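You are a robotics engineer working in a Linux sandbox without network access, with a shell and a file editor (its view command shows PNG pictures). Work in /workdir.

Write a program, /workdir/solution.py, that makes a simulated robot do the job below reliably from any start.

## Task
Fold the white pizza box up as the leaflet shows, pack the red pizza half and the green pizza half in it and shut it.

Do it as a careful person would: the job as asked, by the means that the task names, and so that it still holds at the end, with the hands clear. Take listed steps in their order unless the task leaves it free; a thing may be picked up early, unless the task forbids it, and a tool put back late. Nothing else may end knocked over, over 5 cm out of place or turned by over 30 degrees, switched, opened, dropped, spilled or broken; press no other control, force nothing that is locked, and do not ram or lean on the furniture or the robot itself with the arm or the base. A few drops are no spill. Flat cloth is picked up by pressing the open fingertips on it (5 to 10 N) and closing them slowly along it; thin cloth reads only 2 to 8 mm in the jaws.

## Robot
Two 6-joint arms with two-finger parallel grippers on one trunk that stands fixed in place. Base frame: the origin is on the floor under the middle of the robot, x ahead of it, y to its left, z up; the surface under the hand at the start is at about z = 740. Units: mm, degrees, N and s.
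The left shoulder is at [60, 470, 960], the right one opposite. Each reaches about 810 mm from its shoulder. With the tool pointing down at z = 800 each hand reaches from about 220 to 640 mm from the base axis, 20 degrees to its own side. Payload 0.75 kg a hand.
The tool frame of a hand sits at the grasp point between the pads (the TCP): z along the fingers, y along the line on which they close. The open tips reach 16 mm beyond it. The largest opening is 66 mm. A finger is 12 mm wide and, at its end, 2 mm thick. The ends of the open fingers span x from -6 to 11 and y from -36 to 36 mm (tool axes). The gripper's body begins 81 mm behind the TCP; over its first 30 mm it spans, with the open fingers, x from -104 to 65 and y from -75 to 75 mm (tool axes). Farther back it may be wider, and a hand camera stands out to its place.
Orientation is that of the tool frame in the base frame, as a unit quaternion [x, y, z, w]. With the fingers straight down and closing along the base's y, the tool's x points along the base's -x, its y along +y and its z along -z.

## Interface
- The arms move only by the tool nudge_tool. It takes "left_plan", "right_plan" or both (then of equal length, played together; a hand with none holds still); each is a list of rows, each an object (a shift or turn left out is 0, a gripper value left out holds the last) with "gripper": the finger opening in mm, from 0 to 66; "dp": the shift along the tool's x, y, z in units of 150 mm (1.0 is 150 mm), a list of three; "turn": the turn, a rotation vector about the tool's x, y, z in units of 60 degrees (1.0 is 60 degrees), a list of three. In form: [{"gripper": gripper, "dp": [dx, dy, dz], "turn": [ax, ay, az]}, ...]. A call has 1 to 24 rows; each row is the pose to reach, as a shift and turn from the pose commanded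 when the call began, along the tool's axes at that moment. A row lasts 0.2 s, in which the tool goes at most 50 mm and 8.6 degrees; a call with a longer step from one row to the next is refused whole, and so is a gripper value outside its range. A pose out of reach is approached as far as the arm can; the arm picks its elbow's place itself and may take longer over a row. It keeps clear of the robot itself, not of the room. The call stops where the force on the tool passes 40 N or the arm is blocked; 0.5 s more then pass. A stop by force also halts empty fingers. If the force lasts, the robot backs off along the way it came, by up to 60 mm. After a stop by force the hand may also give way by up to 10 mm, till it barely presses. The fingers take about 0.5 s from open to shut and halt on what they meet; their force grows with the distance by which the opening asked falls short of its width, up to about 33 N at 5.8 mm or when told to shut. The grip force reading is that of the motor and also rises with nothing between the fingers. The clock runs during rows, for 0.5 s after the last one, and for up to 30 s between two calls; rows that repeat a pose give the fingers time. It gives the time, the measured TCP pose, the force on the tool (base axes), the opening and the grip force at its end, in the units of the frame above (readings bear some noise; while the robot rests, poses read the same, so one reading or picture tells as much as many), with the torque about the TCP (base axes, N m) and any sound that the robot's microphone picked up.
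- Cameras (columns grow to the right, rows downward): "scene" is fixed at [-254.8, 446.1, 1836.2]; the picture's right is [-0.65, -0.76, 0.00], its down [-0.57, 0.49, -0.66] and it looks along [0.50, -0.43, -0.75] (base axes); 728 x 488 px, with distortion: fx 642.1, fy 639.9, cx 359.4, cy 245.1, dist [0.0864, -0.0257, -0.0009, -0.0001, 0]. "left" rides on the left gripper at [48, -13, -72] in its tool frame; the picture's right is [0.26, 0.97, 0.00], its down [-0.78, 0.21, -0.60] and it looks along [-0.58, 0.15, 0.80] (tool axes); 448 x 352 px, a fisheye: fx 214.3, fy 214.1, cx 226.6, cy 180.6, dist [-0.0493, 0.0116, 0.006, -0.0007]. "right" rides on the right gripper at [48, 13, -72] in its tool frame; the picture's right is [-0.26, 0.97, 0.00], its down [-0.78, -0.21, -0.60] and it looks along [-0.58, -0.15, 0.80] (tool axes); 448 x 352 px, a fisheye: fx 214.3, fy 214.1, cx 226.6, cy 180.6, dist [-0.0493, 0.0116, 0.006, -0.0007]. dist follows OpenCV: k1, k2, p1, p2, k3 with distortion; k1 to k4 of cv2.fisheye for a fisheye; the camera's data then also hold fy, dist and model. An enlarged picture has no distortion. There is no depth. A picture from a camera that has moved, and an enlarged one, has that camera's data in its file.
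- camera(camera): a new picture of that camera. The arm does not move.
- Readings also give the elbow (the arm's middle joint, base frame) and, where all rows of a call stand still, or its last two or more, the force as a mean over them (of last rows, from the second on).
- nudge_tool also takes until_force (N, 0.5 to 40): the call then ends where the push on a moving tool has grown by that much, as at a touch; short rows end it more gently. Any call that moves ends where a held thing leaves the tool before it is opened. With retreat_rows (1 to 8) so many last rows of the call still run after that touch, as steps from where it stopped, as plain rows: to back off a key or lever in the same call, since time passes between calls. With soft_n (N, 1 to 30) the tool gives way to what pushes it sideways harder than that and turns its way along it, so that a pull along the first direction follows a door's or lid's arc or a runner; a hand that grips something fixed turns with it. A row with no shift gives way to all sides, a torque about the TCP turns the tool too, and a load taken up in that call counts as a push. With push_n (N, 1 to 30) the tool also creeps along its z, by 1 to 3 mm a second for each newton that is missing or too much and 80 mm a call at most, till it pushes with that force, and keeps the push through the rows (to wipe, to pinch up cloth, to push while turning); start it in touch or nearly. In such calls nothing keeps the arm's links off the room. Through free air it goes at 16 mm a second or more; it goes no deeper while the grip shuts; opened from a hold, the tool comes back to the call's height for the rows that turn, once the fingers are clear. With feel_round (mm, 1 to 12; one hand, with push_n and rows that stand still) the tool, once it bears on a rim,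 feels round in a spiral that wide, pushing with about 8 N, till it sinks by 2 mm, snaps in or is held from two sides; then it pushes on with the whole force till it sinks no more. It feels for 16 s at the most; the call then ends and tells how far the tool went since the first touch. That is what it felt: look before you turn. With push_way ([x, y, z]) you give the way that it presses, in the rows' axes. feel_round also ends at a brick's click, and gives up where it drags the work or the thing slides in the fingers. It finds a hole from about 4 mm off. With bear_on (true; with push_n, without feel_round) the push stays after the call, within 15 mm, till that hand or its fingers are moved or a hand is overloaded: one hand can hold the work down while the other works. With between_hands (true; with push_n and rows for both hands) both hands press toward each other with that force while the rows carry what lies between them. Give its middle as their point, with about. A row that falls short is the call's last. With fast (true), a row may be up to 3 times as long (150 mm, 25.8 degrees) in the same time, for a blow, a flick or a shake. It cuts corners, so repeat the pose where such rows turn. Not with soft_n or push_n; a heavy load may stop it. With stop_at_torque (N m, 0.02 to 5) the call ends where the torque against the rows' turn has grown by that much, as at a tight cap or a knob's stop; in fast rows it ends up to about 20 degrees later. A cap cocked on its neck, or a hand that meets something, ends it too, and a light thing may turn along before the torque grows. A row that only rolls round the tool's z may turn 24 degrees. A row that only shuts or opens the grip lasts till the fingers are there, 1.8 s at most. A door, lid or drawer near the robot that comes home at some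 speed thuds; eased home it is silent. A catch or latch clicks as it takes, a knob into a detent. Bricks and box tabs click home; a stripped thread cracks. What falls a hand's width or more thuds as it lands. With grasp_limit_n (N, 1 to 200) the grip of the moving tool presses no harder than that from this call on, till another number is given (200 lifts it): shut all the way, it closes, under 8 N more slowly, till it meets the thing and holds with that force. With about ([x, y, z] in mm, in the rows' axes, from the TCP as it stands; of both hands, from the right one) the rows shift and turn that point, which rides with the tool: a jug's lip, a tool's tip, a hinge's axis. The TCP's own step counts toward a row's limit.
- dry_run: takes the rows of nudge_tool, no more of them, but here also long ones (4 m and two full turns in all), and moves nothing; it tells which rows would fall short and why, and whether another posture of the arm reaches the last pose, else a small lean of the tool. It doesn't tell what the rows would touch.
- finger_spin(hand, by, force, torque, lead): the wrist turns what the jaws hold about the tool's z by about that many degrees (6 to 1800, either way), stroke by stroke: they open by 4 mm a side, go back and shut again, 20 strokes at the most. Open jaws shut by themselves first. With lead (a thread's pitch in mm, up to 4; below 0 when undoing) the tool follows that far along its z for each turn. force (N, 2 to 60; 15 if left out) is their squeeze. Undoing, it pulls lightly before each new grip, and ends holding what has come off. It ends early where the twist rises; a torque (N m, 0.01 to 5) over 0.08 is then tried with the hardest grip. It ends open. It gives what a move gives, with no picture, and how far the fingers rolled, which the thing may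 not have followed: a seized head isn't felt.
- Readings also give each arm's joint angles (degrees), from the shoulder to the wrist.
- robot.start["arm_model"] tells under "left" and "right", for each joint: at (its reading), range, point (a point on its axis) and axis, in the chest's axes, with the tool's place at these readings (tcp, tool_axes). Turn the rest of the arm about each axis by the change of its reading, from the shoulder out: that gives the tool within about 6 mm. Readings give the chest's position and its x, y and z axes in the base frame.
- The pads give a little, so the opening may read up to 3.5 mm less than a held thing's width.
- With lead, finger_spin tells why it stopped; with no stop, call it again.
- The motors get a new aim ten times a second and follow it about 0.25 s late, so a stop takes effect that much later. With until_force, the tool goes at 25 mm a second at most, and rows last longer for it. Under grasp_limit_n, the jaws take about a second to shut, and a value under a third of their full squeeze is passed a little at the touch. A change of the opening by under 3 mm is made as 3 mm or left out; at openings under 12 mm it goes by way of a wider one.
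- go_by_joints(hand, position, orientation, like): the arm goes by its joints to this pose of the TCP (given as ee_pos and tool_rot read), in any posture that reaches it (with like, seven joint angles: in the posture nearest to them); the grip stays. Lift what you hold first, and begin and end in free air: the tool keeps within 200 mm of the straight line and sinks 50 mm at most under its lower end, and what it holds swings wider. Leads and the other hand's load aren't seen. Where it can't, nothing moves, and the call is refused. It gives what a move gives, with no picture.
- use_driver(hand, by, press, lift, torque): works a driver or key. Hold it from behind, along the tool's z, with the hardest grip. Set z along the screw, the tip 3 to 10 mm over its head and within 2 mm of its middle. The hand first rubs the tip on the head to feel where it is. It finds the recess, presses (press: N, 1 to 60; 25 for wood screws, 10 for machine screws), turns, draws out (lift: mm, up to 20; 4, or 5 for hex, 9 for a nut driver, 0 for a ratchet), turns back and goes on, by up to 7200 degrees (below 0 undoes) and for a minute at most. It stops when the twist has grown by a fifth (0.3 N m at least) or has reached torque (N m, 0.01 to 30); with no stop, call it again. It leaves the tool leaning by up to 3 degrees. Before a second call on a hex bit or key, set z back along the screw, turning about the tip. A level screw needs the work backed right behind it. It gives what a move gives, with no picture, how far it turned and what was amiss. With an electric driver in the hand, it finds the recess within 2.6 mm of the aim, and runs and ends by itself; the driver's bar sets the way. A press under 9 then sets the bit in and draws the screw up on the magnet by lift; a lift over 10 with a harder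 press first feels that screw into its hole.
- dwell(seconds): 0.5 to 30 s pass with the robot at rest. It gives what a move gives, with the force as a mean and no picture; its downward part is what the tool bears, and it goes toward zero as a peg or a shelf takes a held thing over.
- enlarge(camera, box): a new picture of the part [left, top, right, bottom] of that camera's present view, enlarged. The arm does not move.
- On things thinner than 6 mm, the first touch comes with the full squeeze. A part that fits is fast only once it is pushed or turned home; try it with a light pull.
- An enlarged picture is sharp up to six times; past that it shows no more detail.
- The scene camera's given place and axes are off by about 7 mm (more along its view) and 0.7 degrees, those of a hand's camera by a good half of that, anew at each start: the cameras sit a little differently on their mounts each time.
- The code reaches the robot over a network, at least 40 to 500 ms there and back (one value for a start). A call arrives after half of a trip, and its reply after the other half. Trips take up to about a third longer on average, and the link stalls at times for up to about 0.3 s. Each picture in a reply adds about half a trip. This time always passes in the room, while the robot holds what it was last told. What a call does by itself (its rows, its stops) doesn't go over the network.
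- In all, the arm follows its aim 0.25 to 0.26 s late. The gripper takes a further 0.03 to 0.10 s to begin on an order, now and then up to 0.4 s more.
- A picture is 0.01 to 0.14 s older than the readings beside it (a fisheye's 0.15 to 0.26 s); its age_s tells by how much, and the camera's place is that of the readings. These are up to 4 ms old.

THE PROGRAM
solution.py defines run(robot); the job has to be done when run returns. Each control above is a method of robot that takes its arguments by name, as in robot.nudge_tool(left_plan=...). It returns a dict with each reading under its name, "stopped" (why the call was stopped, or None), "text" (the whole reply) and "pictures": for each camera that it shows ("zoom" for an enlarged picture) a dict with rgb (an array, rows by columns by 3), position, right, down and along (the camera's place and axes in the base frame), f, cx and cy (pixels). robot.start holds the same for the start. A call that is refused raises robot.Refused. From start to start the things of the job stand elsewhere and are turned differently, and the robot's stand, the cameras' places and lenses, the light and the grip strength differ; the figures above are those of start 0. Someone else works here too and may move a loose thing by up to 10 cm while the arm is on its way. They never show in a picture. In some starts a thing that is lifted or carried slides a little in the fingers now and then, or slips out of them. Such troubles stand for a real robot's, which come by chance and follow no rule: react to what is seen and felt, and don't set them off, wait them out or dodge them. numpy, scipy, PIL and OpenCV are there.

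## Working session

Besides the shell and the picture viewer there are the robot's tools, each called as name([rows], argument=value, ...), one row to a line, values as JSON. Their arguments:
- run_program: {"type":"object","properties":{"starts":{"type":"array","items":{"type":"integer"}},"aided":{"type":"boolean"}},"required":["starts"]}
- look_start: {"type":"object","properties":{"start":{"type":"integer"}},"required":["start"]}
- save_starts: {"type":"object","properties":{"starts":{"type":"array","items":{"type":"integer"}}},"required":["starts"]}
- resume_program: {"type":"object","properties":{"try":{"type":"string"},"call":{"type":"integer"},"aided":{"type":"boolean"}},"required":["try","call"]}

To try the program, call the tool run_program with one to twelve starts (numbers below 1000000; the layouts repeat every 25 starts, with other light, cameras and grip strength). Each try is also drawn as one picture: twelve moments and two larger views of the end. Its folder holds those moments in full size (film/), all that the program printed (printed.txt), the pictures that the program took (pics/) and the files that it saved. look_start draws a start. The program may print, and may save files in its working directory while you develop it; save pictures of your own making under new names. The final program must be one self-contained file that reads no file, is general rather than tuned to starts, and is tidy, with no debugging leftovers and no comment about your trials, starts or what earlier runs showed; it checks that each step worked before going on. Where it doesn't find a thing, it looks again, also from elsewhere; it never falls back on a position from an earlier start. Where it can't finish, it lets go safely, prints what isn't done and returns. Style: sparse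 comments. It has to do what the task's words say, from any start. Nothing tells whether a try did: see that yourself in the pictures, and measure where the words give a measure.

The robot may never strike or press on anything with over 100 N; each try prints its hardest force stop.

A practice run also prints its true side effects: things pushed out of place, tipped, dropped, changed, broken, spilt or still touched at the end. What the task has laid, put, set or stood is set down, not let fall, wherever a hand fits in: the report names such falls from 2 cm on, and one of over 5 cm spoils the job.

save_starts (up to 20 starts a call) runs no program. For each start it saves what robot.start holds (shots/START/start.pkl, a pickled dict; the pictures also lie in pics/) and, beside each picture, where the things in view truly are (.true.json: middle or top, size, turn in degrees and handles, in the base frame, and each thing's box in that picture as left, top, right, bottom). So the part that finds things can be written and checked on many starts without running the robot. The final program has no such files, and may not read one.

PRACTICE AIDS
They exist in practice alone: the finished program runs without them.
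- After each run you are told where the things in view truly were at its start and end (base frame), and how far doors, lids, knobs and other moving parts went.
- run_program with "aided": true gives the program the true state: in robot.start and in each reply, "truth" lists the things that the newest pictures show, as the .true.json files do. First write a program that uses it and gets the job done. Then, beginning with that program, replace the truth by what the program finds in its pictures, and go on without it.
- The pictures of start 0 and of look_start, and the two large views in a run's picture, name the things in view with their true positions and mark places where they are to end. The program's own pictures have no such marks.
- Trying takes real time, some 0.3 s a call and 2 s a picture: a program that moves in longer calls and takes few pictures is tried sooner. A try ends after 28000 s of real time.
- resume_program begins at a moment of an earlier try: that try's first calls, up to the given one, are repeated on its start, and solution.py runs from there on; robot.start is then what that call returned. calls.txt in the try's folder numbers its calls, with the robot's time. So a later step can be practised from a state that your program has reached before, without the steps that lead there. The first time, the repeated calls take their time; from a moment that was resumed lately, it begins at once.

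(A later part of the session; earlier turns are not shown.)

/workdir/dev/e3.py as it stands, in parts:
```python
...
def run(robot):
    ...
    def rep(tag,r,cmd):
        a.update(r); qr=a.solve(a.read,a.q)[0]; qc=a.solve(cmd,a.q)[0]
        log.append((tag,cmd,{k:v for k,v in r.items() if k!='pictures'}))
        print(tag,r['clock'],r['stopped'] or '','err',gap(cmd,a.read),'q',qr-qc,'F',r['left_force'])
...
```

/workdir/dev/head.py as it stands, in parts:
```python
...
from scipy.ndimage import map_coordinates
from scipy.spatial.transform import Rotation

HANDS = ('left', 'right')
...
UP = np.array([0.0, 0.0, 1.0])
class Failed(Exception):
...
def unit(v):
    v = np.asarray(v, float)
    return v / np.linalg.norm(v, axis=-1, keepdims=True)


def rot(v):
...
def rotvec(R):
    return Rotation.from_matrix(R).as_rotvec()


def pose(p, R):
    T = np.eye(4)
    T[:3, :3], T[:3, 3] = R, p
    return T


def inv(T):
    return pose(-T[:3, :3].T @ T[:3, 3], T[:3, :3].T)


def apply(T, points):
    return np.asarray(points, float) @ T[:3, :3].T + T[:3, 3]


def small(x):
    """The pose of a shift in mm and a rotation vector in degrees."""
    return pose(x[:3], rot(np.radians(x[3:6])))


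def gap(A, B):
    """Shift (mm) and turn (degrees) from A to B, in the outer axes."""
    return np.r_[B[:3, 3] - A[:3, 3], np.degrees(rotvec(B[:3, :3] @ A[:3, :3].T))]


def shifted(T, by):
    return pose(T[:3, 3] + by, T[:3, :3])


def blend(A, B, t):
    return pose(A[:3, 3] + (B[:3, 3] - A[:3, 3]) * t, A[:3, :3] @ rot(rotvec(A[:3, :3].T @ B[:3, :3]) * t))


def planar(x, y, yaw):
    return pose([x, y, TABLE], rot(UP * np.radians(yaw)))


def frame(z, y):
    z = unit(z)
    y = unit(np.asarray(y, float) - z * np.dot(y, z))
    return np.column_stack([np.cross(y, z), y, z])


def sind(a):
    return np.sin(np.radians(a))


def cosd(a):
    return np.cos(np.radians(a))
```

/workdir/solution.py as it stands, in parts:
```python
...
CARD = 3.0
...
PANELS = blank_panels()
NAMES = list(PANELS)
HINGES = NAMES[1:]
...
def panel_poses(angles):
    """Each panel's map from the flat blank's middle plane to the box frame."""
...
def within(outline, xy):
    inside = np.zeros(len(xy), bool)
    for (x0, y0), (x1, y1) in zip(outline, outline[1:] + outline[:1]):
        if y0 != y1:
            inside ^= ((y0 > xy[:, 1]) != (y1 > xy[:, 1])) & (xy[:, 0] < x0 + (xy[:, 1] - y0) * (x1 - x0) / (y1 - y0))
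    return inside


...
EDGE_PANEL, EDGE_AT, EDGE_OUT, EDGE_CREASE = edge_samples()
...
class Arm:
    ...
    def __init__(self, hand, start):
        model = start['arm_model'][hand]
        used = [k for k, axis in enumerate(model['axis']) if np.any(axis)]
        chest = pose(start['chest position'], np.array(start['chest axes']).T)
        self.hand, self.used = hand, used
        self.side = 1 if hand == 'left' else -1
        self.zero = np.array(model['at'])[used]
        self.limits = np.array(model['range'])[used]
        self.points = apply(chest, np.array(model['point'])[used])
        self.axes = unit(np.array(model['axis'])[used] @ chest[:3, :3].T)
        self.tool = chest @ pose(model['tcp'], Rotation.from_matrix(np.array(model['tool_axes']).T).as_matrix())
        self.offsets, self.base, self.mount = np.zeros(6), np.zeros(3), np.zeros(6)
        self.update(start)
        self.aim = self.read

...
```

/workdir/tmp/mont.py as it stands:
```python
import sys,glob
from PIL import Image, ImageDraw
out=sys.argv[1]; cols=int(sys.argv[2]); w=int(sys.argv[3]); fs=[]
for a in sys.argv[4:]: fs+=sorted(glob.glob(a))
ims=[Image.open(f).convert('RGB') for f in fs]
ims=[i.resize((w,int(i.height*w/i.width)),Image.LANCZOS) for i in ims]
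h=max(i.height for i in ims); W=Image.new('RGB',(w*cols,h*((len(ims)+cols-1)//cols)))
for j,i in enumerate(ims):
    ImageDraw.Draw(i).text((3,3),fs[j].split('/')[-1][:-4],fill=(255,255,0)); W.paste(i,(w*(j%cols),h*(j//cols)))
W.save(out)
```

```bash
cd /workdir
cat > dev/arm.py <<'EOF'


# ---------------------------------------------------------------- the arms
TIP = np.array([3.4, 0.0, 16.5])                        # middle of the shut fingertips, tool axes
FRICTION = np.array([.29, .58, .36, .13, .10, .27])     # degrees by which each joint trails its aim
SAG = np.array([0, .135, .135, 0, 0, 0])                # degrees per N m of the arm's own weight


def block(x, y, z):
    return np.array([(a, b, c) for a in x for b in y for c in z], float)


def hand_parts(width, side):
    """Convex hulls that cover the gripper, in tool axes."""
    finger = np.vstack([block((-1.6, 8.4), (0, 2.5), [16.5]), block((-25, 19), (5.5, 25), [-40]),
                        block((-27, 30), (7, 26), (-48, -60)), block((-20, 20), (7, 26), [-78])])
    finger[:, 1] += width / 2
    return [finger, finger * [1, -1, 1], block((-22, 22), (-75, 75), (-76, -106)),
            block((38, 66), (-13 * side - 14, -13 * side + 14), (-71, -95)), block((-36, 32), (-24, 24), (-100, -215)),
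            np.vstack([block((-62, -100), (-23, 23), [-100]), block((-30, -114), (-23, 23), (-118, -142))])]


class Arm:
    """An arm's kinematics, with what has been learned of its joint offsets and its camera's mount."""

    def __init__(self, hand, start):
        model = start['arm_model'][hand]
        self.hand, self.side = hand, 1 if hand == 'left' else -1
        self.used = [k for k, axis in enumerate(model['axis']) if np.any(axis)]
        chest = pose(start['chest position'], np.array(start['chest axes']).T)
        self.zero = np.array(model['at'])[self.used]
        self.limits = np.array(model['range'])[self.used]
        self.points = apply(chest, np.array(model['point'])[self.used])
        self.axes = unit(np.array(model['axis'])[self.used] @ chest[:3, :3].T)
        self.tool = chest @ pose(model['tcp'], Rotation.from_matrix(np.array(model['tool_axes']).T).as_matrix())
        self.offsets, self.base, self.mount, self.bias = np.zeros(6), np.zeros(3), np.zeros(6), np.zeros(6)
        self.update(start)
        self.aim, self.goal, self.way = self.read, self.read, np.zeros(6)

    def update(self, reply):
        self.read = pose(reply[self.hand + '_ee_pos'], Rotation.from_quat(reply[self.hand + '_tool_rot']).as_matrix())
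        self.q = np.array(reply[self.hand + '_joint angles'])[self.used]
        self.width = reply[self.hand + '_width']
        self.force = np.array(reply[self.hand + '_force'])

    def forward(self, q):
        """The tool's pose, each joint's axis and a point on it."""
        R, p = np.eye(3), np.zeros(3)
        axes, points = [], []
        for angle, axis, point in zip(np.radians(q - self.zero), self.axes, self.points):
            axes.append(R @ axis)
            points.append(R @ point + p)
            R = R @ rot(axis * angle)
            p = points[-1] - R @ point
        return pose(p, R) @ self.tool, np.array(axes), np.array(points)

    def jacobian(self, q):
        T, axes, points = self.forward(q)
        return T, np.vstack([np.cross(axes, T[:3, 3] - points).T * np.pi / 180, axes.T])

    def solve(self, target, q):
        """Joint angles for a pose, found from q on, and how far they miss it."""
        weight = np.array([1, 1, 1, 4, 4, 4.0])
        for _ in range(40):
            T, J = self.jacobian(q)
            miss, J = gap(T, target) * weight, J * weight[:, None]
            step = np.linalg.solve(J.T @ J + .02 * np.eye(6), J.T @ miss)
            if abs(step).max() < .01:
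                break
            q = np.clip(q + step * min(1, 12 / abs(step).max()), *self.limits.T)
        return q, np.linalg.norm(miss)

    def joints_for(self, target, q):
        """The joint readings at which the tool truly is at the target."""
        q, miss = self.solve(shifted(target, -self.base), q + self.offsets)
        return q - self.offsets, miss

    def error(self, q):
        """The map from where the tool is read to where it is."""
        return shifted(self.forward(q + self.offsets)[0], self.base) @ inv(self.forward(q)[0])

    def sag(self, q):
        T, axes, points = self.forward(q)
        loads = [(8, 1, .4 * points[1] + .6 * points[2]), (7, 2, .45 * points[2] + .55 * points[4]),
                 (8, 5, apply(T, [-10, 0, -120]))]
        torque = [sum(w * axes[j] @ np.cross(at - points[j], UP) for w, k, at in loads if k >= j) for j in range(6)]
        return SAG * torque / 1000 + self.bias

    @property
    def true(self):
        return self.error(self.q) @ self.read

    @property
    def tip(self):
        return apply(self.true, TIP)

    def parts(self, q=None, width=None):
        """Convex hulls that cover the gripper and the links, in the base frame."""
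        T, _, points = self.forward((self.q if q is None else q) + self.offsets)
        hulls = [apply(T, part) for part in hand_parts(self.width if width is None else width, self.side)]
        cube = block((-1, 1), (-1, 1), (-1, 1))
        for a, b, radius in ((1, 2, 42), (2, 4, 32)):
            hulls.append(np.vstack([points[a] + radius * cube, points[b] + radius * cube]))
        return [hull + self.base for hull in hulls]


def tool_at(point, R, finger=0.0):
    """The tool's pose that puts a fingertip (so far along the tool's y from the middle) at a point."""
    return pose(point - R @ (TIP + [0, finger, 0]), R)


class Robot:
    """Moves the hands to true poses, making up for the joints' offsets, sag and friction."""

    def __init__(self, robot):
        self.robot = robot
        self.arms = {hand: Arm(hand, robot.start) for hand in HANDS}
        self.left, self.right = self.arms.values()
        self.heard = ''

    def call(self, name, **arguments):
        reply = getattr(self.robot, name)(**arguments)
        if 'left_ee_pos' in reply:
            for arm in self.arms.values():
                arm.update(reply)
        self.heard += ' '.join(line for line in reply['text'].splitlines() if 'sound' in line or 'heard' in line)
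        return reply

    def other(self, arm):
        return self.right if arm is self.left else self.left

    def swing(self, arm, target):
        """A long way through free air; it also makes the commanded pose known again."""
        q, _ = arm.joints_for(target, posture(arm, target))
        aim = arm.forward(q + arm.sag(q))[0]
        self.call('go_by_joints', hand=arm.hand, position=aim[:3, 3].tolist(), like=np.insert(q, 2, 0).tolist(),
                  orientation=Rotation.from_matrix(aim[:3, :3]).as_quat().tolist())
        arm.aim, arm.goal = aim, target

    def aims(self, arm, poses):
        """Poses to command so that the tool passes through the given ones."""
        q = arm.solve(arm.read, arm.q)[0]
        way = np.clip((arm.solve(arm.aim, q)[0] - q - arm.sag(q)) / FRICTION, -1, 1)
        aims = []
        for target in poses:
            ahead, miss = arm.joints_for(target, q)
            if miss > 3:
                raise Failed(f'the {arm.hand} hand does not reach {target[:3, 3].round()}')
            way = np.clip(way + (ahead - q) / .07, -1, 1)
            q = ahead
            aims.append(arm.forward(q + arm.sag(q) + FRICTION * way)[0])
        return aims

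    def move(self, paths, grip=None, step=30.0, rest=0, **options):
        """Takes each arm of paths through its poses, together. Tells whether it went all the way."""
        paths = {arm: path if isinstance(path, list) else [path] for arm, path in paths.items()}
        poses = {arm: [] for arm in paths}
        last = {arm: arm.goal for arm in paths}
        for k in range(max(map(len, paths.values()))):
            ahead = {arm: path[min(k, len(path) - 1)] for arm, path in paths.items()}
            gaps = np.array([gap(last[arm], ahead[arm]) for arm in paths])
            count = int(max(np.linalg.norm(gaps[:, :3], axis=1).max() / step,
                            np.linalg.norm(gaps[:, 3:], axis=1).max() / 5.5)) + 1
            for arm in paths:
                poses[arm] += [blend(last[arm], ahead[arm], (i + 1) / count) for i in range(count)]
            last = ahead
        aims = {arm: self.aims(arm, poses[arm] + poses[arm][-1:] * rest) for arm in paths}
        for first in range(0, len(aims[next(iter(aims))]), 24):
            plans = {}
            for arm in paths:
                steps = [inv(arm.aim) @ aim for aim in aims[arm][first:first + 24]]
                rows = [{'dp': (D[:3, 3] / 150).tolist(), 'turn': (np.degrees(rotvec(D[:3, :3])) / 60).tolist()}
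                        for D in steps]
                if grip and arm in grip:
                    rows[0]['gripper'] = float(grip[arm])
                plans[arm.hand + '_plan'] = rows
            reply = self.call('nudge_tool', **plans, **options)
            if reply['stopped']:
                print('stopped:', reply['stopped'])
                for arm in paths:
                    arm.aim, arm.goal = arm.read, arm.true
                return False
            for arm in paths:
                arm.aim = aims[arm][first:first + 24][-1]
        for arm in paths:
            arm.goal = last[arm]
        return True

    def reach(self, paths, grip=None, within=1.2, **options):
        """A move through free air that is corrected till the fingertips are where they should be."""
        for attempt in range(4):
            before = {arm: arm.q for arm in paths}
            if not self.move(paths, grip, **options):
                return False
            off = {}
            for arm in paths:
                q = arm.solve(arm.read, arm.q)[0]
                wanted = arm.joints_for(arm.goal, q)[0]
                moved = abs(q - before[arm]) > .15
                arm.bias += np.clip(wanted - q, -.4, .4) * np.where(moved, .5, .35) * [1, 1, 1, .5, 1, .5]
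                arm.bias = np.clip(arm.bias, -1.5, 1.5)
                off[arm] = np.linalg.norm(arm.tip - apply(arm.goal, TIP))
            paths, grip = {arm: arm.goal for arm in paths if off[arm] > within}, None
            if not paths:
                break
        return True


def posture(arm, target):
    """A first guess of the joint angles for a pose, with the elbow up and the wrist bent downward."""
    wrist = apply(target, [0, 0, -200]) - arm.points[1]
    q = np.array([-arm.side * np.degrees(np.arctan2(wrist[1], wrist[0])), 20, 100, 0, 50, 0])
    guesses = [arm.solve(target, q + [0, 0, 0, 0, 0, roll]) for roll in (0, -100, 100)]
    return min(guesses, key=lambda g: g[1] + 5 * (g[0][4] < 0) + abs(g[0][5]) / 100)[0]
EOF
cat > dev/vision.py <<'EOF'


# ---------------------------------------------------------------- pictures
def sample(image, uv):
    return map_coordinates(image, [uv[..., 1], uv[..., 0]], order=1, mode='nearest')


class View:
    """A picture, its camera's pose, and the pixels that the robot itself hides."""

    def __init__(self, picture, place=None, slack=(7.0, .7)):
        self.data, self.slack = picture, slack
        self.rgb = picture['rgb'].astype(np.float32)
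        axes = np.array([picture['right'], picture['down'], picture['along']]).T
        self.given = pose(picture['position'], Rotation.from_matrix(axes).as_matrix())
        self.pose = self.given if place is None else place @ self.given
        self.pale = cv2.GaussianBlur(self.rgb.min(axis=2), (0, 0), .7) + 12
        self.height, self.width = self.pale.shape
        self.hidden = np.zeros(self.pale.shape, np.uint8)
        if picture.get('model') == 'fisheye':
            rows, columns = np.indices(self.pale.shape)
            self.hidden[np.hypot(columns - picture['cx'], rows - picture['cy']) > 1.0 * picture['f']] = 1

    def project(self, points, at=None):
        data, at = self.data, self.pose if at is None else at
        x, y, z = np.moveaxis((points - at[:3, 3]) @ at[:3, :3], -1, 0)
        if data.get('model') == 'fisheye':
            r = np.hypot(x, y) + 1e-9
            angle = np.arctan2(r, z)
            scale = angle * np.polyval([*data['dist'][::-1], 1], np.minimum(angle, 1.3) ** 2) / r
            x, y = x * scale, y * scale
        else:
            x, y = x / np.maximum(z, 1), y / np.maximum(z, 1)
            if data.get('model') == 'radial':
                k1, k2, p1, p2, k3 = data['dist']
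                r2 = np.minimum(x * x + y * y, 1.5)
                scale = 1 + r2 * (k1 + r2 * (k2 + r2 * k3))
                x, y = (x * scale + 2 * p1 * x * y + p2 * (r2 + 2 * x * x),
                        y * scale + 2 * p2 * x * y + p1 * (r2 + 2 * y * y))
        return np.stack([data['f'] * x + data['cx'], data.get('fy', data['f']) * y + data['cy']], -1)

    def hide(self, hulls, margin=3):
        mask = np.zeros_like(self.hidden)
        for hull in hulls:
            points = np.vstack([t * hull[:, None] + (1 - t) * hull for t in (.25, .5)]).reshape(-1, 3)
            ahead = unit(points - self.pose[:3, 3]) @ self.pose[:3, 2] > .15
            if ahead.sum() > 2:
                cv2.fillConvexPoly(mask, cv2.convexHull(self.project(points[ahead]).round().astype(np.int32)), 1)
        self.hidden |= cv2.dilate(mask, np.ones((2 * margin + 1,) * 2, np.uint8))

    def shows(self, uv):
        u, v = np.moveaxis(uv.round().astype(int), -1, 0)
        inside = (u > 2) & (u < self.width - 3) & (v > 2) & (v < self.height - 3)
        return inside & (self.hidden[v.clip(0, self.height - 1), u.clip(0, self.width - 1)] == 0)

    def normals(self, points, along, out, at=None):
        """The pixels of edge points and the edges' outward normals in the picture."""
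        uv = self.project(points, at)
        n = unit(self.project(points + .3 * along, at) - uv + 1e-9)[:, ::-1] * [1, -1]
        return uv, n * np.sign(((self.project(points + .3 * out, at) - uv) * n).sum(1))[:, None]


def find_edges(image, uv, n, reach, either=False):
    """How far out along each normal the picture falls from bright to dark, and how steeply."""
    s = np.arange(-reach - 1, reach + 1.1, .5)
    profile = sample(image, uv[:, None] + s[:, None] * n[:, None])
    fall = (profile[:, :-2] - profile[:, 2:]) / np.maximum(profile[:, :-2], profile[:, 2:]) ** .5
    fall = fall / profile.max(1)[:, None] ** .5
    fall = np.where(np.reshape(either, (-1, 1)), abs(fall), fall)
    s = s[1:-1]
    k = np.argmax(np.minimum(fall, .25 + .3 * fall) * np.exp(-.7 * (s / reach) ** 2), 1).clip(1, len(s) - 2)
    a, b, c = (fall[np.arange(len(k)), k + i] for i in (-1, 0, 1))
    return s[k] + .5 * np.clip(.5 * (a - c) / np.minimum(a - 2 * b + c, -1e-6), -1, 1), b


def finger_edges(width):
    """Points on the fingers' outline as their own camera sees it, with tangents and outward ways."""
    lines = [((-1.4, 0, 16.5), (8.2, 0, 16.5), 8, (0, -1, 1)), ((-1.4, 0, 16.5), (-13.8, 3.4, -18.5), 14, (-1, -1, 0)),
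             ((8.2, 2.8, 16.5), (14.3, 15.5, -13.5), 14, (1, 1, .3))]
    rows = np.array([(np.add(a, np.subtract(b, a) * t) + [0, width / 2, 0], unit(np.subtract(b, a)), out)
                     for a, b, count, out in lines for t in np.linspace(.12, .88, count)])
    return np.moveaxis(np.vstack([rows, rows * [1, -1, 1]]), 1, 0)


def fit_mount(view, arm):
    """How the hand camera sits on its mount, from the fingers' outline: estimate and information matrix."""
    points, along, out = finger_edges(arm.width)
    mount = inv(arm.read) @ view.given
    dark = 1000 / (cv2.GaussianBlur(view.rgb.max(axis=2), (0, 0), .6) + 25)
    coarse = np.log(cv2.GaussianBlur(dark, (0, 0), 1.5))
    shifts = np.stack(np.meshgrid(*[np.arange(-24, 25, 2)] * 2), -1).reshape(-1, 1, 2)
    options = []
    for depth in range(-15, 16, 3):
        uv, n = view.normals(points, along, out, mount @ small([0, 0, depth, 0, 0, 0]))
        score = np.clip(sample(coarse, uv + shifts - 3 * n) - sample(coarse, uv + shifts + 3 * n), -.3, .4).sum(1)
        options.append((score.max(), [*(-.47 * shifts[score.argmax(), 0]), depth, 0, 0, 0]))
    x = np.array(max(options)[1], float)
    bright = -1000 / dark
    prior = np.diag(1 / MOUNT_SPREAD ** 2)
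    for reach in (6, 4, 3, 2, 2):
        uv, n = view.normals(points, along, out, mount @ small(x))
        d, strength = find_edges(bright - bright.min() + 20, uv, n, reach)
        J = np.stack([((view.project(points, mount @ small(x + .01 * e)) - uv) * n).sum(1) / .01 for e in np.eye(6)], 1)
        w = (strength > .02) / (1 + (d / (.25 * reach)) ** 2)
        information = J.T @ (J * w[:, None])
        x = x + np.linalg.solve(information + prior, J.T @ (w * d) - prior @ x)
    return x, information


MOUNT_SPREAD = np.array([3, 3, 6, .25, .25, .25])


class Box:
    """Where the box stands and how far each crease is folded, in degrees."""

    def __init__(self, place, angles=None):
        self.pose = place
        self.angles = dict.fromkeys(HINGES, 0.0) | (angles or {})

    def copy(self, **angles):
        return Box(self.pose.copy(), self.angles | angles)

    def panels(self):
        return {name: self.pose @ T for name, T in panel_poses(self.angles).items()}

    def at(self, name, x, y, inside=0.0):
        """Where a point of the flat blank is now, in the box frame."""
        return apply(panel_poses(self.angles)[name], [x, y, inside])

    def covers(self, eye, points, panels, own, nearer):
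        """Whether the sight line to each point meets another panel, before the point or anywhere."""
        met = np.zeros(len(points), bool)
        for k, name in enumerate(NAMES):
            local = inv(panels[name])
            e, p = apply(local, eye), apply(local, points)
            face = np.sign(e[2]) * CARD / 2
            t = (e[2] - face) / np.where(abs(e[2] - p[:, 2]) < 1e-6, 1e-6, e[2] - p[:, 2])
            test = np.flatnonzero((t > 0) & (own != k) & ~met & ((t < .995) | (not nearer)))
            met[test] = within(PANELS[name][3], (e + t[test, None] * (p[test] - e))[:, :2])
        return met

    def edges(self, view):
        """The edge points that a view should show: panel, place, pixel, normal, and whether card lies behind."""
        panels, eye = self.panels(), view.pose[:3, 3]
        T = np.array([panels[name] for name in NAMES])[EDGE_PANEL]
        points = np.einsum('nij,nj->ni', T[:, :3, :3], EDGE_AT) + T[:, :3, 3]
        out, normal = np.einsum('nij,nj->ni', T[:, :3, :3], EDGE_OUT), T[:, :3, 2]
        along, sight = np.cross(normal, out), unit(eye - points)
        facing = (normal * sight).sum(1)
        aside = unit(np.cross(along, sight))
        aside *= np.sign((aside * out).sum(1))[:, None]
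        points = points + CARD / 2 * np.where(EDGE_CREASE[:, None], aside, normal * np.sign(facing)[:, None])
        uv, n = view.normals(points, along, out)
        keep = view.shows(uv) & (abs(facing) > .12) & ((points - eye) @ view.pose[:3, 2] > 10)
        own, points, uv, n, aside, out, sight, crease = (
            a[keep] for a in (EDGE_PANEL, points, uv, n, aside, out, sight, EDGE_CREASE))
        pixel = np.linalg.norm(points - eye, axis=1)[:, None] / view.data['f']
        backed = self.covers(eye, points + aside * (.5 + pixel), panels, own, False)
        keep = ~self.covers(eye, points - aside * pixel, panels, own, True) & ~(backed & crease)
        keep &= ~self.covers(eye, points + aside * .3, panels, own, True)
        faint = backed & (CARD * (out * sight).sum(1) < .7 * pixel[:, 0])
        return own[keep], points[keep], uv[keep], n[keep], faint[keep]


def lineage(name):
    return [] if name == 'base' else [name] + lineage(PANELS[name][0])


MOVES = np.array([[hinge in lineage(name) for hinge in HINGES] for name in NAMES])


def fit_box(box, views, spread, reaches=(8, 6, 4, 3, 2, 2)):
    """Fits the box and the cameras to the pictures' edges.

    spread says how unsure the box is: 'shift', 'turn', 'lift', 'tilt' and the creases by name.
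    Gives each view's share of matching edge points and the information matrix of all unknowns.
    """
    loose = [spread.get(k, .01) for k in ('shift', 'shift', 'lift', 'tilt', 'tilt', 'turn', *HINGES)]
    size = len(loose)
    prior = np.diag(1 / np.r_[loose, np.repeat([view.slack for view in views], 3)] ** 2)
    x = np.zeros(len(prior))
    for reach in reaches:
        panels = box.panels()
        creases = [(panels[h][:3, :3] @ [PANELS[h][2][1], -PANELS[h][2][0], 0], apply(panels[h], [*PANELS[h][1], 0]))
                   for h in HINGES]
        rows, found, weights, owners = [], [], [], []
        for k, view in enumerate(views):
            own, points, uv, n, faint = box.edges(view)
            zoom = max(1.0, view.data['f'] / np.linalg.norm(box.pose[:3, 3] - view.pose[:3, 3]) / 1.3)
            d, strength = find_edges(view.pale, uv, n, round(reach * zoom), faint)
            G = np.stack([((view.project(points + .1 * e) - uv) * n).sum(1) / .1 for e in np.eye(3)], 1)
            J = np.zeros((len(d), len(x)))
            J[:, :3], J[:, 3:6] = G, np.radians(np.cross(points - box.pose[:3, 3], G))
            for j, (axis, origin) in enumerate(creases):
                J[:, 6 + j] = MOVES[own, j] * np.radians(np.cross(points - origin, G) @ axis)
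            J[:, size + 6 * k:size + 6 * k + 6] = -np.hstack([G, np.radians(np.cross(points - view.pose[:3, 3], G))])
            good = (strength * zoom ** .5 > np.where(faint, .03, .06)) & view.shows(uv + d[:, None] * n)
            rows.append(J / zoom), found.append(d / zoom), weights.append(good * np.where(faint, .3, 1.0))
            owners.append(np.c_[own, np.full(len(d), k), faint])
        J, d, weight, step = np.vstack(rows), np.concatenate(found), np.concatenate(weights), np.zeros(len(x))
        for _ in range(4):
            w = weight / (1 + ((d - J @ step) / (.22 * reach)) ** 2)
            information = J.T @ (J * w[:, None])
            step = np.linalg.solve(information + prior, J.T @ (w * d) - prior @ x)
        x += step
        box.pose = pose(box.pose[:3, 3] + step[:3], rot(np.radians(step[3:6])) @ box.pose[:3, :3])
        for name, change in zip(HINGES, step[6:size]):
            box.angles[name] += change
        for view, change in zip(views, step[size:].reshape(-1, 6)):
            view.pose = pose(view.pose[:3, 3] + change[:3], rot(np.radians(change[3:])) @ view.pose[:3, :3])
    return Fit(np.vstack(owners), (weight > 0) & (abs(d - J @ step) < 1.0), information, prior)


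class Fit:
    def __init__(self, owners, matches, information, prior):
        self.panel, self.view, self.clear = owners[:, 0], owners[:, 1], owners[:, 2] == 0
        self.matches, self.information = matches, information
        self.spread = dict(zip(['x', 'y', 'z', 'roll', 'pitch', 'turn'] + HINGES,
                               np.sqrt(np.diag(np.linalg.inv(information + prior)))))

    def share(self, *names):
        """The share of the clear edge points of these panels that the pictures bear out, and their number."""
        chosen = self.clear & np.isin(self.panel, [NAMES.index(name) for name in names or NAMES])
        return self.matches[chosen].sum() / max(chosen.sum(), 1), chosen.sum()


def aim_camera(box, view, span=7):
    """Turns the camera of a view, by up to span degrees, till the box's edges fall on the picture's."""
    _, points, uv, n, faint = box.edges(view)
    points, n = points[~faint], n[~faint]
    coarse = np.log(cv2.GaussianBlur(view.pale, (0, 0), 2))
    grid = np.arange(-span, span + .1)
    poses = [view.pose @ small([0, 0, 0, a, b, c]) for a in grid for b in grid for c in (-.6 * span, 0, .6 * span)]
    uv = np.array([view.project(points, at) for at in poses])
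    score = np.clip(sample(coarse, uv - 3 * n) - sample(coarse, uv + 3 * n), 0, .6) * view.shows(uv)
    view.pose = poses[score.sum(1).argmax()]
EOF
cat > dev/cal.py <<'EOF'


# ---------------------------------------------------------------- looking
def hand_view(bot, arm, slack=(.7, .2)):
    picture = bot.call('camera', camera=arm.hand)['pictures'][arm.hand]
    view = View(picture, arm.error(arm.q), slack)
    view.pose = view.pose @ small(arm.mount)
    view.hide(arm.parts()[:3] + bot.other(arm).parts())
    return view


def tilted(lean, y):
    """Tool axes with the fingers leaning by these angles toward x and y, and closing along about y."""
    return frame([np.tan(np.radians(lean[0])), np.tan(np.radians(lean[1])), -1], y)


def calibrate(bot, box):
    """Learns both arms' offsets from pictures of the flat blank, taken in several postures."""
    seen = {arm: [] for arm in bot.arms.values()}
    mounts = {arm: [] for arm in seen}
    for lean_x, lean_y, roll, x, y, height in ((5, 20, 45, -20, 130, 140), (-15, 30, 85, 0, 120, 95),
                                               (25, 25, 10, -30, 120, 80), (5, 28, 125, 20, 115, 85),
                                               (0, 8, 80, -30, 125, 60)):
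        targets = {arm: tool_at(box.pose[:3, 3] + box.pose[:3, :3] @ [x, arm.side * y - 50, height],
                                tilted((lean_x, -arm.side * lean_y), [arm.side * sind(roll), cosd(roll), 0]))
                   for arm in seen}
        bot.move(targets, rest=2)
        for arm in seen:
            view = hand_view(bot, arm, slack=(15, 4))
            mounts[arm].append(fit_mount(view, arm))
            aim_camera(box, view)
            fit = fit_box(box.copy(), [view], {}, (10, 8, 6, 4, 3, 2, 2))
            print(arm.hand, fit.share(), mounts[arm][-1][0])
            if fit.share()[0] > .6 and fit.share()[1] > 100:
                seen[arm].append((arm.q, view.given, view.pose, fit.information[-6:, -6:]))
    arms = list(seen)
    spread = np.r_[20, 20, 3, np.tile(np.r_[1, .4, .5, 2.5, 2, 2.5, 2.5, 2.5, 2.5, MOUNT_SPREAD], 2)]
    floor = np.diag(np.repeat([.4, .1], 3) ** 2)

    def misfits(x):
        moved = box.pose @ small([x[0], x[1], 0, 0, 0, x[2]]) @ inv(box.pose)
        out = [x / spread]
        for arm, values in zip(arms, x[3:].reshape(2, -1)):
            arm.offsets, arm.base, arm.mount = np.split(values, [6, 9])
            for q, given, found, information in seen[arm]:
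                miss = gap(arm.error(q) @ given @ small(arm.mount), moved @ found)
                out.append(np.linalg.solve(np.linalg.cholesky(np.linalg.inv(information + 1e-3 * np.eye(6)) + floor), miss))
            for mount, information in mounts[arm]:
                out.append(np.linalg.cholesky(information / len(mounts[arm]) + 1e-3 * np.eye(6)).T @ (arm.mount - mount))
        return np.concatenate(out)

    result = least_squares(misfits, np.zeros(len(spread)), loss='soft_l1', f_scale=2)
    print('calibration', np.sqrt(np.mean(misfits(result.x) ** 2)), result.x)
    box.pose = box.pose @ small([result.x[0], result.x[1], 0, 0, 0, result.x[2]])
    for arm in arms:
        arm.goal = arm.true
EOF
sed -i 's/^from scipy.spatial.transform import Rotation/from scipy.optimize import least_squares\nfrom scipy.spatial.transform import Rotation/' dev/head.py
cat > dev/dbg.py <<'EOF'


import pickle
np.set_printoptions(precision=1, suppress=True, linewidth=220)
SHORT={'lid':'lid','right lid wing':'wingR','left lid wing':'wingL','inner wall':'inner','wall top':'top','lid flap':'flap','front wall':'front','back wall':'back','right back ear':'bearR','left back ear':'bearL','right front ear':'fearR','left front ear':'fearL','left side':'sideL','right side':'sideR'}
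def truth_box(tr,box=None):
    box=box.copy() if box else Box(np.eye(4)); box.known=[]
    for x in tr or []:
        if x['name']=='white pizza box':
            box.pose=planar(*x['centre'][:2],x['yaw']-180); box.tilt=x['tilt']; box.z=x['centre'][2]; box.known.append('base')
        elif x['name'][16:] in SHORT and 'now' in x: box.angles[SHORT[x['name'][16:]]]=x['now']; box.known.append(SHORT[x['name'][16:]])
    return box
def overlay(view,box,name,scale=2):
    im=cv2.resize(view.rgb.astype(np.uint8)[...,::-1],None,fx=scale,fy=scale,interpolation=cv2.INTER_CUBIC)
    c,_=cv2.findContours(cv2.resize(view.hidden,None,fx=scale,fy=scale),cv2.RETR_LIST,cv2.CHAIN_APPROX_SIMPLE); cv2.drawContours(im,c,-1,(255,120,0),1)
    own,_,uv,n,faint=box.edges(view)
    for p,f in zip(uv,faint): cv2.circle(im,tuple(int(round(v)) for v in (p+.5)*scale-.5),1,(0,140,255) if f else (0,255,0),-1)
    if name: cv2.imwrite(name,im)
    return im
def save_state(bot,**k):
    return dict(arms={h:{n:getattr(a,n) for n in ('offsets','base','mount','bias','aim','goal','zero','limits','points','axes','tool','used')} for h,a in bot.arms.items()},**k)
EOF
cat > dev/e5.py <<'EOF'

def run(robot):
    bot=Robot(robot); L,R=bot.left,bot.right
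    box=truth_box(robot.start['truth'])
    for a in (L,R): bot.swing(a,tool_at(apply(box.pose,[-20,a.side*170-50,200]),tilted((0,-15*a.side),[a.side,1,0])))
    calibrate(bot,box)
    for a in (L,R):
        v=hand_view(bot,a); overlay(v,box,f'ov_{a.hand}.png')
    rng=np.random.default_rng(0)
    for i in range(16):
        T={a:tool_at(apply(box.pose,[rng.uniform(-100,100),a.side*rng.uniform(110,150)-30,rng.uniform(25,80)]),tilted((rng.uniform(-10,20),-a.side*rng.uniform(15,35)),[a.side,rng.uniform(0,.5),0])) if i%2==0 else shifted(a.goal,rng.uniform(-8,8,3)) for a in (L,R)}
        bot.reach(T,within=99); e=[a.tip-apply(a.goal,TIP) for a in (L,R)]; t0=robot.dwell(seconds=.5)['clock']
        bot.reach(T); print(i,*e,'->',*[a.tip-apply(a.goal,TIP) for a in (L,R)],'%.1f'%(robot.dwell(seconds=.5)['clock']-t0),L.bias,R.bias,L.sag(L.q)-L.bias)
    for a in (L,R):
        p=apply(box.pose,[0,a.side*90-40,12]); Rt=tilted((0,-a.side*25),[a.side,0,0])
        bot.reach({a:tool_at(p,Rt)},grip={a:0})
        for z in (8,4,0,-4,-8):
            bot.move({a:tool_at(apply(box.pose,[0,a.side*90-40,z]),Rt)}); print(z,apply(inv(box.pose),a.tip),a.force)
        bot.move({a:tool_at(p+[0,0,50],Rt)})
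EOF
cat > mk <<'EOF'
#!/bin/sh
cd /workdir/dev; F=""; for n in head model arm vision cal "$@"; do F="$F $n.py"; done; cat $F > ../solution.py; python3 -m py_compile ../solution.py
EOF
chmod +x mk; ./mk dbg e5
```

```text
(no output)
```

run_program(starts=[11], aided=true)

```text
start 11: the program ran to its end; ended at 135 s after 133 calls; force stops 0; side effects: none; picture: runs/008_start11/film.png
truly, at the start (base frame, mm): white pizza box middle [363.0, 42.0, 741.0], turned 168.0 degrees; red pizza half middle [560.0, 48.0, 756.0], turned 89.0 degrees; white pizza box inside top [363.0, 40.0, 743.0], turned 168.0 degrees; green pizza half middle [558.0, -42.0, 756.0], turned -91.0 degrees; white pizza box left lid wing middle [412.0, -154.0, 741.0], turned to 0.0 degrees (shut 90.0, open 0.0); white pizza box left back ear middle [441.0, -68.0, 741.0], turned to 0.0 degrees (shut 90.0, open 0.0); white pizza box lid middle [326.0, -132.0, 741.0], turned to -0.0 degrees (shut 90.0, open 0.0); white pizza box back wall middle [344.0, -48.0, 741.0], turned to -0.0 degrees (shut 90.0, open 0.0); white pizza box lid flap middle [309.0, -212.0, 741.0], turned to 0.0 degrees (shut 90.0, open 0.0); white pizza box left side middle [460.0, 21.0, 741.0], turned to -0.0 degrees (shut 90.0, open 0.0); white pizza box right lid wing middle [238.0, -116.0, 741.0], turned to 0.0 degrees (shut 90.0, open 0.0); white pizza box right back ear middle [247.0, -26.0, 741.0], turned to 0.0 degrees (shut 90.0, open 0.0); white pizza box right front ear middle [286.0, 155.0, 741.0], turned to -0.0 degrees (shut 90.0, open 0.0); toy serving board middle [559.0, 3.0, 744.0], turned -91.0 degrees; white pizza box front wall middle [383.0, 132.0, 741.0], turned to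 -0.0 degrees (shut 90.0, open 0.0); white pizza box wall top middle [388.0, 157.0, 741.0], turned to -0.0 degrees (shut 90.0, open 0.0)
truly, at the end (base frame, mm): white pizza box middle [367.0, 45.0, 742.0], turned 168.0 degrees; red pizza half middle [560.0, 48.0, 756.0], turned 89.0 degrees; white pizza box inside top [367.0, 44.0, 743.0], turned 168.0 degrees; green pizza half middle [558.0, -42.0, 756.0], turned -91.0 degrees; white pizza box lid middle [330.0, -129.0, 742.0], turned to 0.0 degrees (shut 90.0, open 0.0); white pizza box front wall middle [386.0, 135.0, 742.0], turned to 0.0 degrees (shut 90.0, open 0.0); white pizza box back wall middle [348.0, -45.0, 742.0], turned to -0.0 degrees (shut 90.0, open 0.0); white pizza box wall top middle [391.0, 160.0, 742.0], turned to -0.0 degrees (shut 90.0, open 0.0); white pizza box right lid wing middle [242.0, -114.0, 742.0], turned to 0.1 degrees (shut 90.0, open 0.0); white pizza box inner wall middle [397.0, 185.0, 742.0], turned to -0.0 degrees (shut 90.0, open 0.0); white pizza box left lid wing middle [416.0, -150.0, 742.0], turned to 0.1 degrees (shut 90.0, open 0.0); white pizza box right back ear middle [251.0, -24.0, 742.0], turned to 0.0 degrees (shut 90.0, open 0.0); white pizza box right front ear middle [290.0, 158.0, 742.0], turned to 0.0 degrees (shut 90.0, open 0.0); white pizza box right side middle [270.0, 66.0, 742.0], turned to 0.0 degrees (shut 90.0, open 0.0); white pizza box left front ear middle [483.0, 117.0, 742.0], turned to 0.0 degrees (shut 90.0, open 0.0); white pizza box left back ear middle [445.0, -64.0, 742.0], turned to 0.0 degrees (shut 90.0, open 0.0)
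truly, parts that move: white pizza box left lid wing turns from 90 (shut) to 0 (open) degrees: 0 at the start, 0 to 0.1 on the way, 0.1 at the end; white pizza box left back ear turns from 90 (shut) to 0 (open) degrees: 0 at the start, 0 to 0 on the way, 0 at the end; white pizza box lid turns from 90 (shut) to 0 (open) degrees: -0 at the start, -0 to -0 on the way, 0 at the end; white pizza box back wall turns from 90 (shut) to 0 (open) degrees: -0 at the start, -0 to -0 on the way, -0 at the end; white pizza box lid flap turns from 90 (shut) to 0 (open) degrees: 0 at the start, 0 to 0 on the way, 0 at the end; white pizza box left side turns from 90 (shut) to 0 (open) degrees: -0 at the start, -0 to -0 on the way, 0 at the end; white pizza box right lid wing turns from 90 (shut) to 0 (open) degrees: 0 at the start, 0 to 0.1 on the way, 0.1 at the end; white pizza box right back ear turns from 90 (shut) to 0 (open) degrees: 0 at the start, 0 to 0 on the way, 0 at the end
] [-0.  -0.2 -0.1 -0.1 -0.1  0.1] [ 0.  -0.9 -0.3  0.   0.   0. ]
4 [-0.1  0.4 -0.4] [-1.3 -1.1  0.9] -> [ 0.2  0.8 -0.7] [-0.7  0.1  0. ] 3.4 [-0.  -0.1 -0.   0.3  0.2 -0.1] [-0.1  0.  -0.3 -0.  -0.1  0. ] [ 0.  -0.8 -0.4  0.   0.   0. ]
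5 [-1.4 -1.2 -0.2] [-0.2  0.1 -0.6] -> [-0.8  0.5  0.4] [-0.9 -0.  -0.2] 4.3 [-0.1 -0.1 -0.1  0.2  0.1 -0. ] [-0.  -0.2 -0.1  0.  -0.4 -0.1] [ 0.  -0.8 -0.4  0.   0.   0. ]
6 [-1.  -1.4  1.7] [ 1.8  0.8 -0.6] -> [0.9 0.4 0.3] [1.  0.4 0.1] 3.5 [-0.  -0.1  0.1  0.2 -0.2 -0.1] [-0.  -0.3 -0.   0.2 -0.2 -0.2] [ 0.  -0.8 -0.4  0.   0.   0. ]
7 [-0.7  1.  -0.1] [1.1 0.5 0.6] -> [0.1 0.5 0.8] [-0.  -0.8  0.5] 2.7 [ 0.   0.  -0.1  0.1 -0.   0. ] [ 0.1 -0.2 -0.3 -0.1 -0.   0.1] [ 0.  -0.8 -0.3  0.   0.   0. ]
8 [ 0.6  1.  -1. ] [ 2.5 -1.9  2.1] -> [ 1.  -0.7  0.8] [-1.6 -1.2 -1.4] 4.3 [-0.  -0.1  0.2  0.2 -0.4  0. ] [ 0.3 -0.2  0.1  0.2 -0.5  0. ] [ 0.  -0.8 -0.4  0.   0.   0. ]
9 [-0.   0.7 -1.7] [-2.5  2.2 -1.9] -> [ 0.2 -0.4  0.3] [-0.3  0.5  0.6] 3.4 [-0.  -0.2 -0.1  0.1 -0.1  0.1] [-0.2 -0.2 -0.1  0.4 -0.1 -0.1] [ 0.  -0.8 -0.4  0.   0.   0. ]
10 [0.6 1.1 0.3] [3.5 0.  1.7] -> [-0.2  0.4 -0.4] [ 0.1 -0.7  0.1] 2.8 [ 0.  -0.1 -0.1  0.1 -0.1  0.1] [ 0.2 -0.1 -0.1  0.1 -0.1  0.1] [ 0.  -1.  -0.4  0.   0.   0. ]
11 [ 0.4 -0.9  0.6] [-1.7 -0.7 -1.4] -> [ 0.8 -0.1 -0.1] [-0.3  0.6  0.4] 2.0 [-0.  -0.1  0.   0.1 -0.1 -0. ] [ 0.2 -0.1 -0.1  0.1 -0.2  0.1] [ 0.  -1.  -0.4  0.   0.   0. ]
12 [ 1.4 -0.6 -0.2] [-0.7 -0.5 -0.4] -> [ 0.8 -0.4  0.4] [-0.8  0.4 -0.2] 1.9 [-0.1 -0.2  0.2  0.3  0.  -0.2] [-0.   0.1 -0.4  0.2  0.1 -0.1] [ 0.  -0.7 -0.3  0.   0.   0. ]
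13 [ 0.6 -0.1 -1.1] [1.5 1.1 1.3] -> [0.7 0.1 0.3] [ 0.  -0.3 -0.3] 4.5 [-0.2 -0.3  0.2  0.3  0.1 -0.3] [ 0.  -0.1 -0.2  0.2  0.1  0. ] [ 0.  -0.7 -0.3  0.   0.   0. ]
14 [-1.8  0.4  0.6] [1.3 0.7 0.6] -> [-0.6 -0.2 -0. ] [1.6 0.  0.3] 4.7 [-0.2 -0.1 -0.   0.2  0.1 -0.1] [-0.1 -0.2 -0.3  0.2  0.2 -0. ] [ 0.  -1.1 -0.4  0.   0.   0. ]
15 [-0.6  0.8  0.6] [0.3 0.8 1.7] -> [ 0.5  1.  -0.1] [0.7 0.8 0.2] 2.7 [-0.  -0.1 -0.1  0.1  0.   0. ] [-0.1 -0.2 -0.   0.3  0.1 -0.1] [ 0.  -1.1 -0.4  0.   0.   0. ]
8 [ 1.5 49.7 11.3] [-4.8  5.   3.7]
4 [ 1.4 49.9  7. ] [-4.5  5.1  4. ]
0 [ 2.8 48.6  5.1] [0.3 0.1 6. ]
-4 [ 3.9 47.6  5. ] [-0.4  2.  10.9]
-8 [ 4.  47.5  4.8] [-5.4  7.5 15.8]
8 [  -0.9 -129.4    8.7] [1.5 1.5 3.9]
4 [  -1.1 -130.7    5. ] [-3.3 -2.2  7.5]
0 [   0.6 -128.     4.8] [-7.3 -6.8 11. ]
-4 [   2.1 -125.4    4.9] [-3.6 -6.1 16.5]
-8 [   2.4 -124.8    4.9] [-6.1 -7.8 23.4]
```

```bash
cd /workdir; cat > last <<'EOF'
#!/bin/sh
ls -d /workdir/runs/* | tail -1
EOF
chmod +x last; cat $(./last)/printed.txt | sed 's/  */ /g; s/np.float64//g; s/np.int64//g' | head -24; python3 tmp/mont.py tmp/a.png 2 896 "$(./last)/ov_*.png"
```

```text
left ((0.8936781609195402), (348)) [ 0.4 3.5 3.2 -0.1 0.1 -0. ]
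right ((0.9634146341463414), (328)) [-5.7 -0.6 2.4 0. -0.1 0.3]
left ((0.7560240963855421), (332)) [ 0.4 3.8 3.1 -0.1 0. -0. ]
right ((0.9584664536741214), (313)) [-5.2 -0.8 2.5 0. -0.1 0.3]
left ((0.9239543726235742), (263)) [ 0.2 3.5 3.3 -0.1 0.1 -0.1]
right ((0.9668874172185431), (302)) [-5.2 -0.8 2.3 0. -0.1 0.4]
left ((0.7079646017699115), (339)) [ 0.4 3.5 3.3 -0.1 0.1 -0. ]
right ((0.9628252788104089), (269)) [-5.3 -0.5 2.7 0. -0.1 0.4]
left ((0.8732876712328768), (292)) [ 0.5 3.6 3.4 -0.1 0.1 -0. ]
right ((0.9550561797752809), (267)) [-5.4 -0.9 2.4 0.1 -0.1 0.4]
calibration 0.5686988855496 [ 2.2 0.7 0.2 -0.9 -0.3 0. 2.2 0.2 -2.4 0.5 0.3 -1.6 -0.3 2.9 3.4 -0.5 0.4 0. 0.5 -0. -0. -0.4 -1.7 1.7 -0.5 -0.3 -0.2 -5.5 -0.9 2.5 -0.1 0. 0.4]
0 [ 0.6 1.7 -1.5] [-2.6 -0.2 -1.2] -> [-0.9 0.4 -1.1] [-0.8 -0. -0.4] 4.3 [ 0.1 -0.3 -0.1 0.1 0.1 0. ] [-0.2 -0.1 -0.1 0.1 0.2 -0.1] [ 0. -1. -0.4 0. 0. 0. ]
1 [-0.3 0.7 2.5] [ 0.5 -2.6 -1. ] -> [-0.1 -0.7 0.3] [-0.6 0.7 0.4] 2.7 [ 0. -0.1 -0.1 0.2 -0. 0. ] [-0.1 -0.1 -0.3 0.1 0.1 0. ] [ 0. -1. -0.4 0. 0. 0. ]
2 [ 0.1 -1.3 -1.8] [ 0.1 -0.1 -1.7] -> [-0.4 0.8 -0.9] [0.1 0.7 0.7] 3.7 [-0. -0.3 -0.1 0.1 0.1 0.1] [-0.1 -0.1 -0.2 0.1 -0. -0. ] [ 0. -0.8 -0.3 0. 0. 0. ]
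3 [-0.8 -0. 0.9] [-0.2 -1.2 -0.6] -> [-0.5 -0.3 0.9] [-0.9 0.4 0.2] 4.5 [-0.2 -0.1 -0.2 0.2 0.1 -0.1] [-0. -0.2 -0.1 -0.1 -0.1 0.1] [ 0. -0.9 -0.3 0. 0. 0. ]
4 [-0.1 0.4 -0.4] [-1.3 -1.1 0.9] -> [ 0.2 0.8 -0.7] [-0.7 0.1 0. ] 3.4 [-0. -0.1 -0. 0.3 0.2 -0.1] [-0.1 0. -0.3 -0. -0.1 0. ] [ 0. -0.8 -0.4 0. 0. 0. ]
5 [-1.4 -1.2 -0.2] [-0.2 0.1 -0.6] -> [-0.8 0.5 0.4] [-0.9 -0. -0.2] 4.3 [-0.1 -0.1 -0.1 0.2 0.1 -0. ] [-0. -0.2 -0.1 0. -0.4 -0.1] [ 0. -0.8 -0.4 0. 0. 0. ]
6 [-1. -1.4 1.7] [ 1.8 0.8 -0.6] -> [0.9 0.4 0.3] [1. 0.4 0.1] 3.5 [-0. -0.1 0.1 0.2 -0.2 -0.1] [-0. -0.3 -0. 0.2 -0.2 -0.2] [ 0. -0.8 -0.4 0. 0. 0. ]
7 [-0.7 1. -0.1] [1.1 0.5 0.6] -> [0.1 0.5 0.8] [-0. -0.8 0.5] 2.7 [ 0. 0. -0.1 0.1 -0. 0. ] [ 0.1 -0.2 -0.3 -0.1 -0. 0.1] [ 0. -0.8 -0.3 0. 0. 0. ]
8 [ 0.6 1. -1. ] [ 2.5 -1.9 2.1] -> [ 1. -0.7 0.8] [-1.6 -1.2 -1.4] 4.3 [-0. -0.1 0.2 0.2 -0.4 0. ] [ 0.3 -0.2 0.1 0.2 -0.5 0. ] [ 0. -0.8 -0.4 0. 0. 0. ]
9 [-0. 0.7 -1.7] [-2.5 2.2 -1.9] -> [ 0.2 -0.4 0.3] [-0.3 0.5 0.6] 3.4 [-0. -0.2 -0.1 0.1 -0.1 0.1] [-0.2 -0.2 -0.1 0.4 -0.1 -0.1] [ 0. -0.8 -0.4 0. 0. 0. ]
10 [0.6 1.1 0.3] [3.5 0. 1.7] -> [-0.2 0.4 -0.4] [ 0.1 -0.7 0.1] 2.8 [ 0. -0.1 -0.1 0.1 -0.1 0.1] [ 0.2 -0.1 -0.1 0.1 -0.1 0.1] [ 0. -1. -0.4 0. 0. 0. ]
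11 [ 0.4 -0.9 0.6] [-1.7 -0.7 -1.4] -> [ 0.8 -0.1 -0.1] [-0.3 0.6 0.4] 2.0 [-0. -0.1 0. 0.1 -0.1 -0. ] [ 0.2 -0.1 -0.1 0.1 -0.2 0.1] [ 0. -1. -0.4 0. 0. 0. ]
12 [ 1.4 -0.6 -0.2] [-0.7 -0.5 -0.4] -> [ 0.8 -0.4 0.4] [-0.8 0.4 -0.2] 1.9 [-0.1 -0.2 0.2 0.3 0. -0.2] [-0. 0.1 -0.4 0.2 0.1 -0.1] [ 0. -0.7 -0.3 0. 0. 0. ]
```

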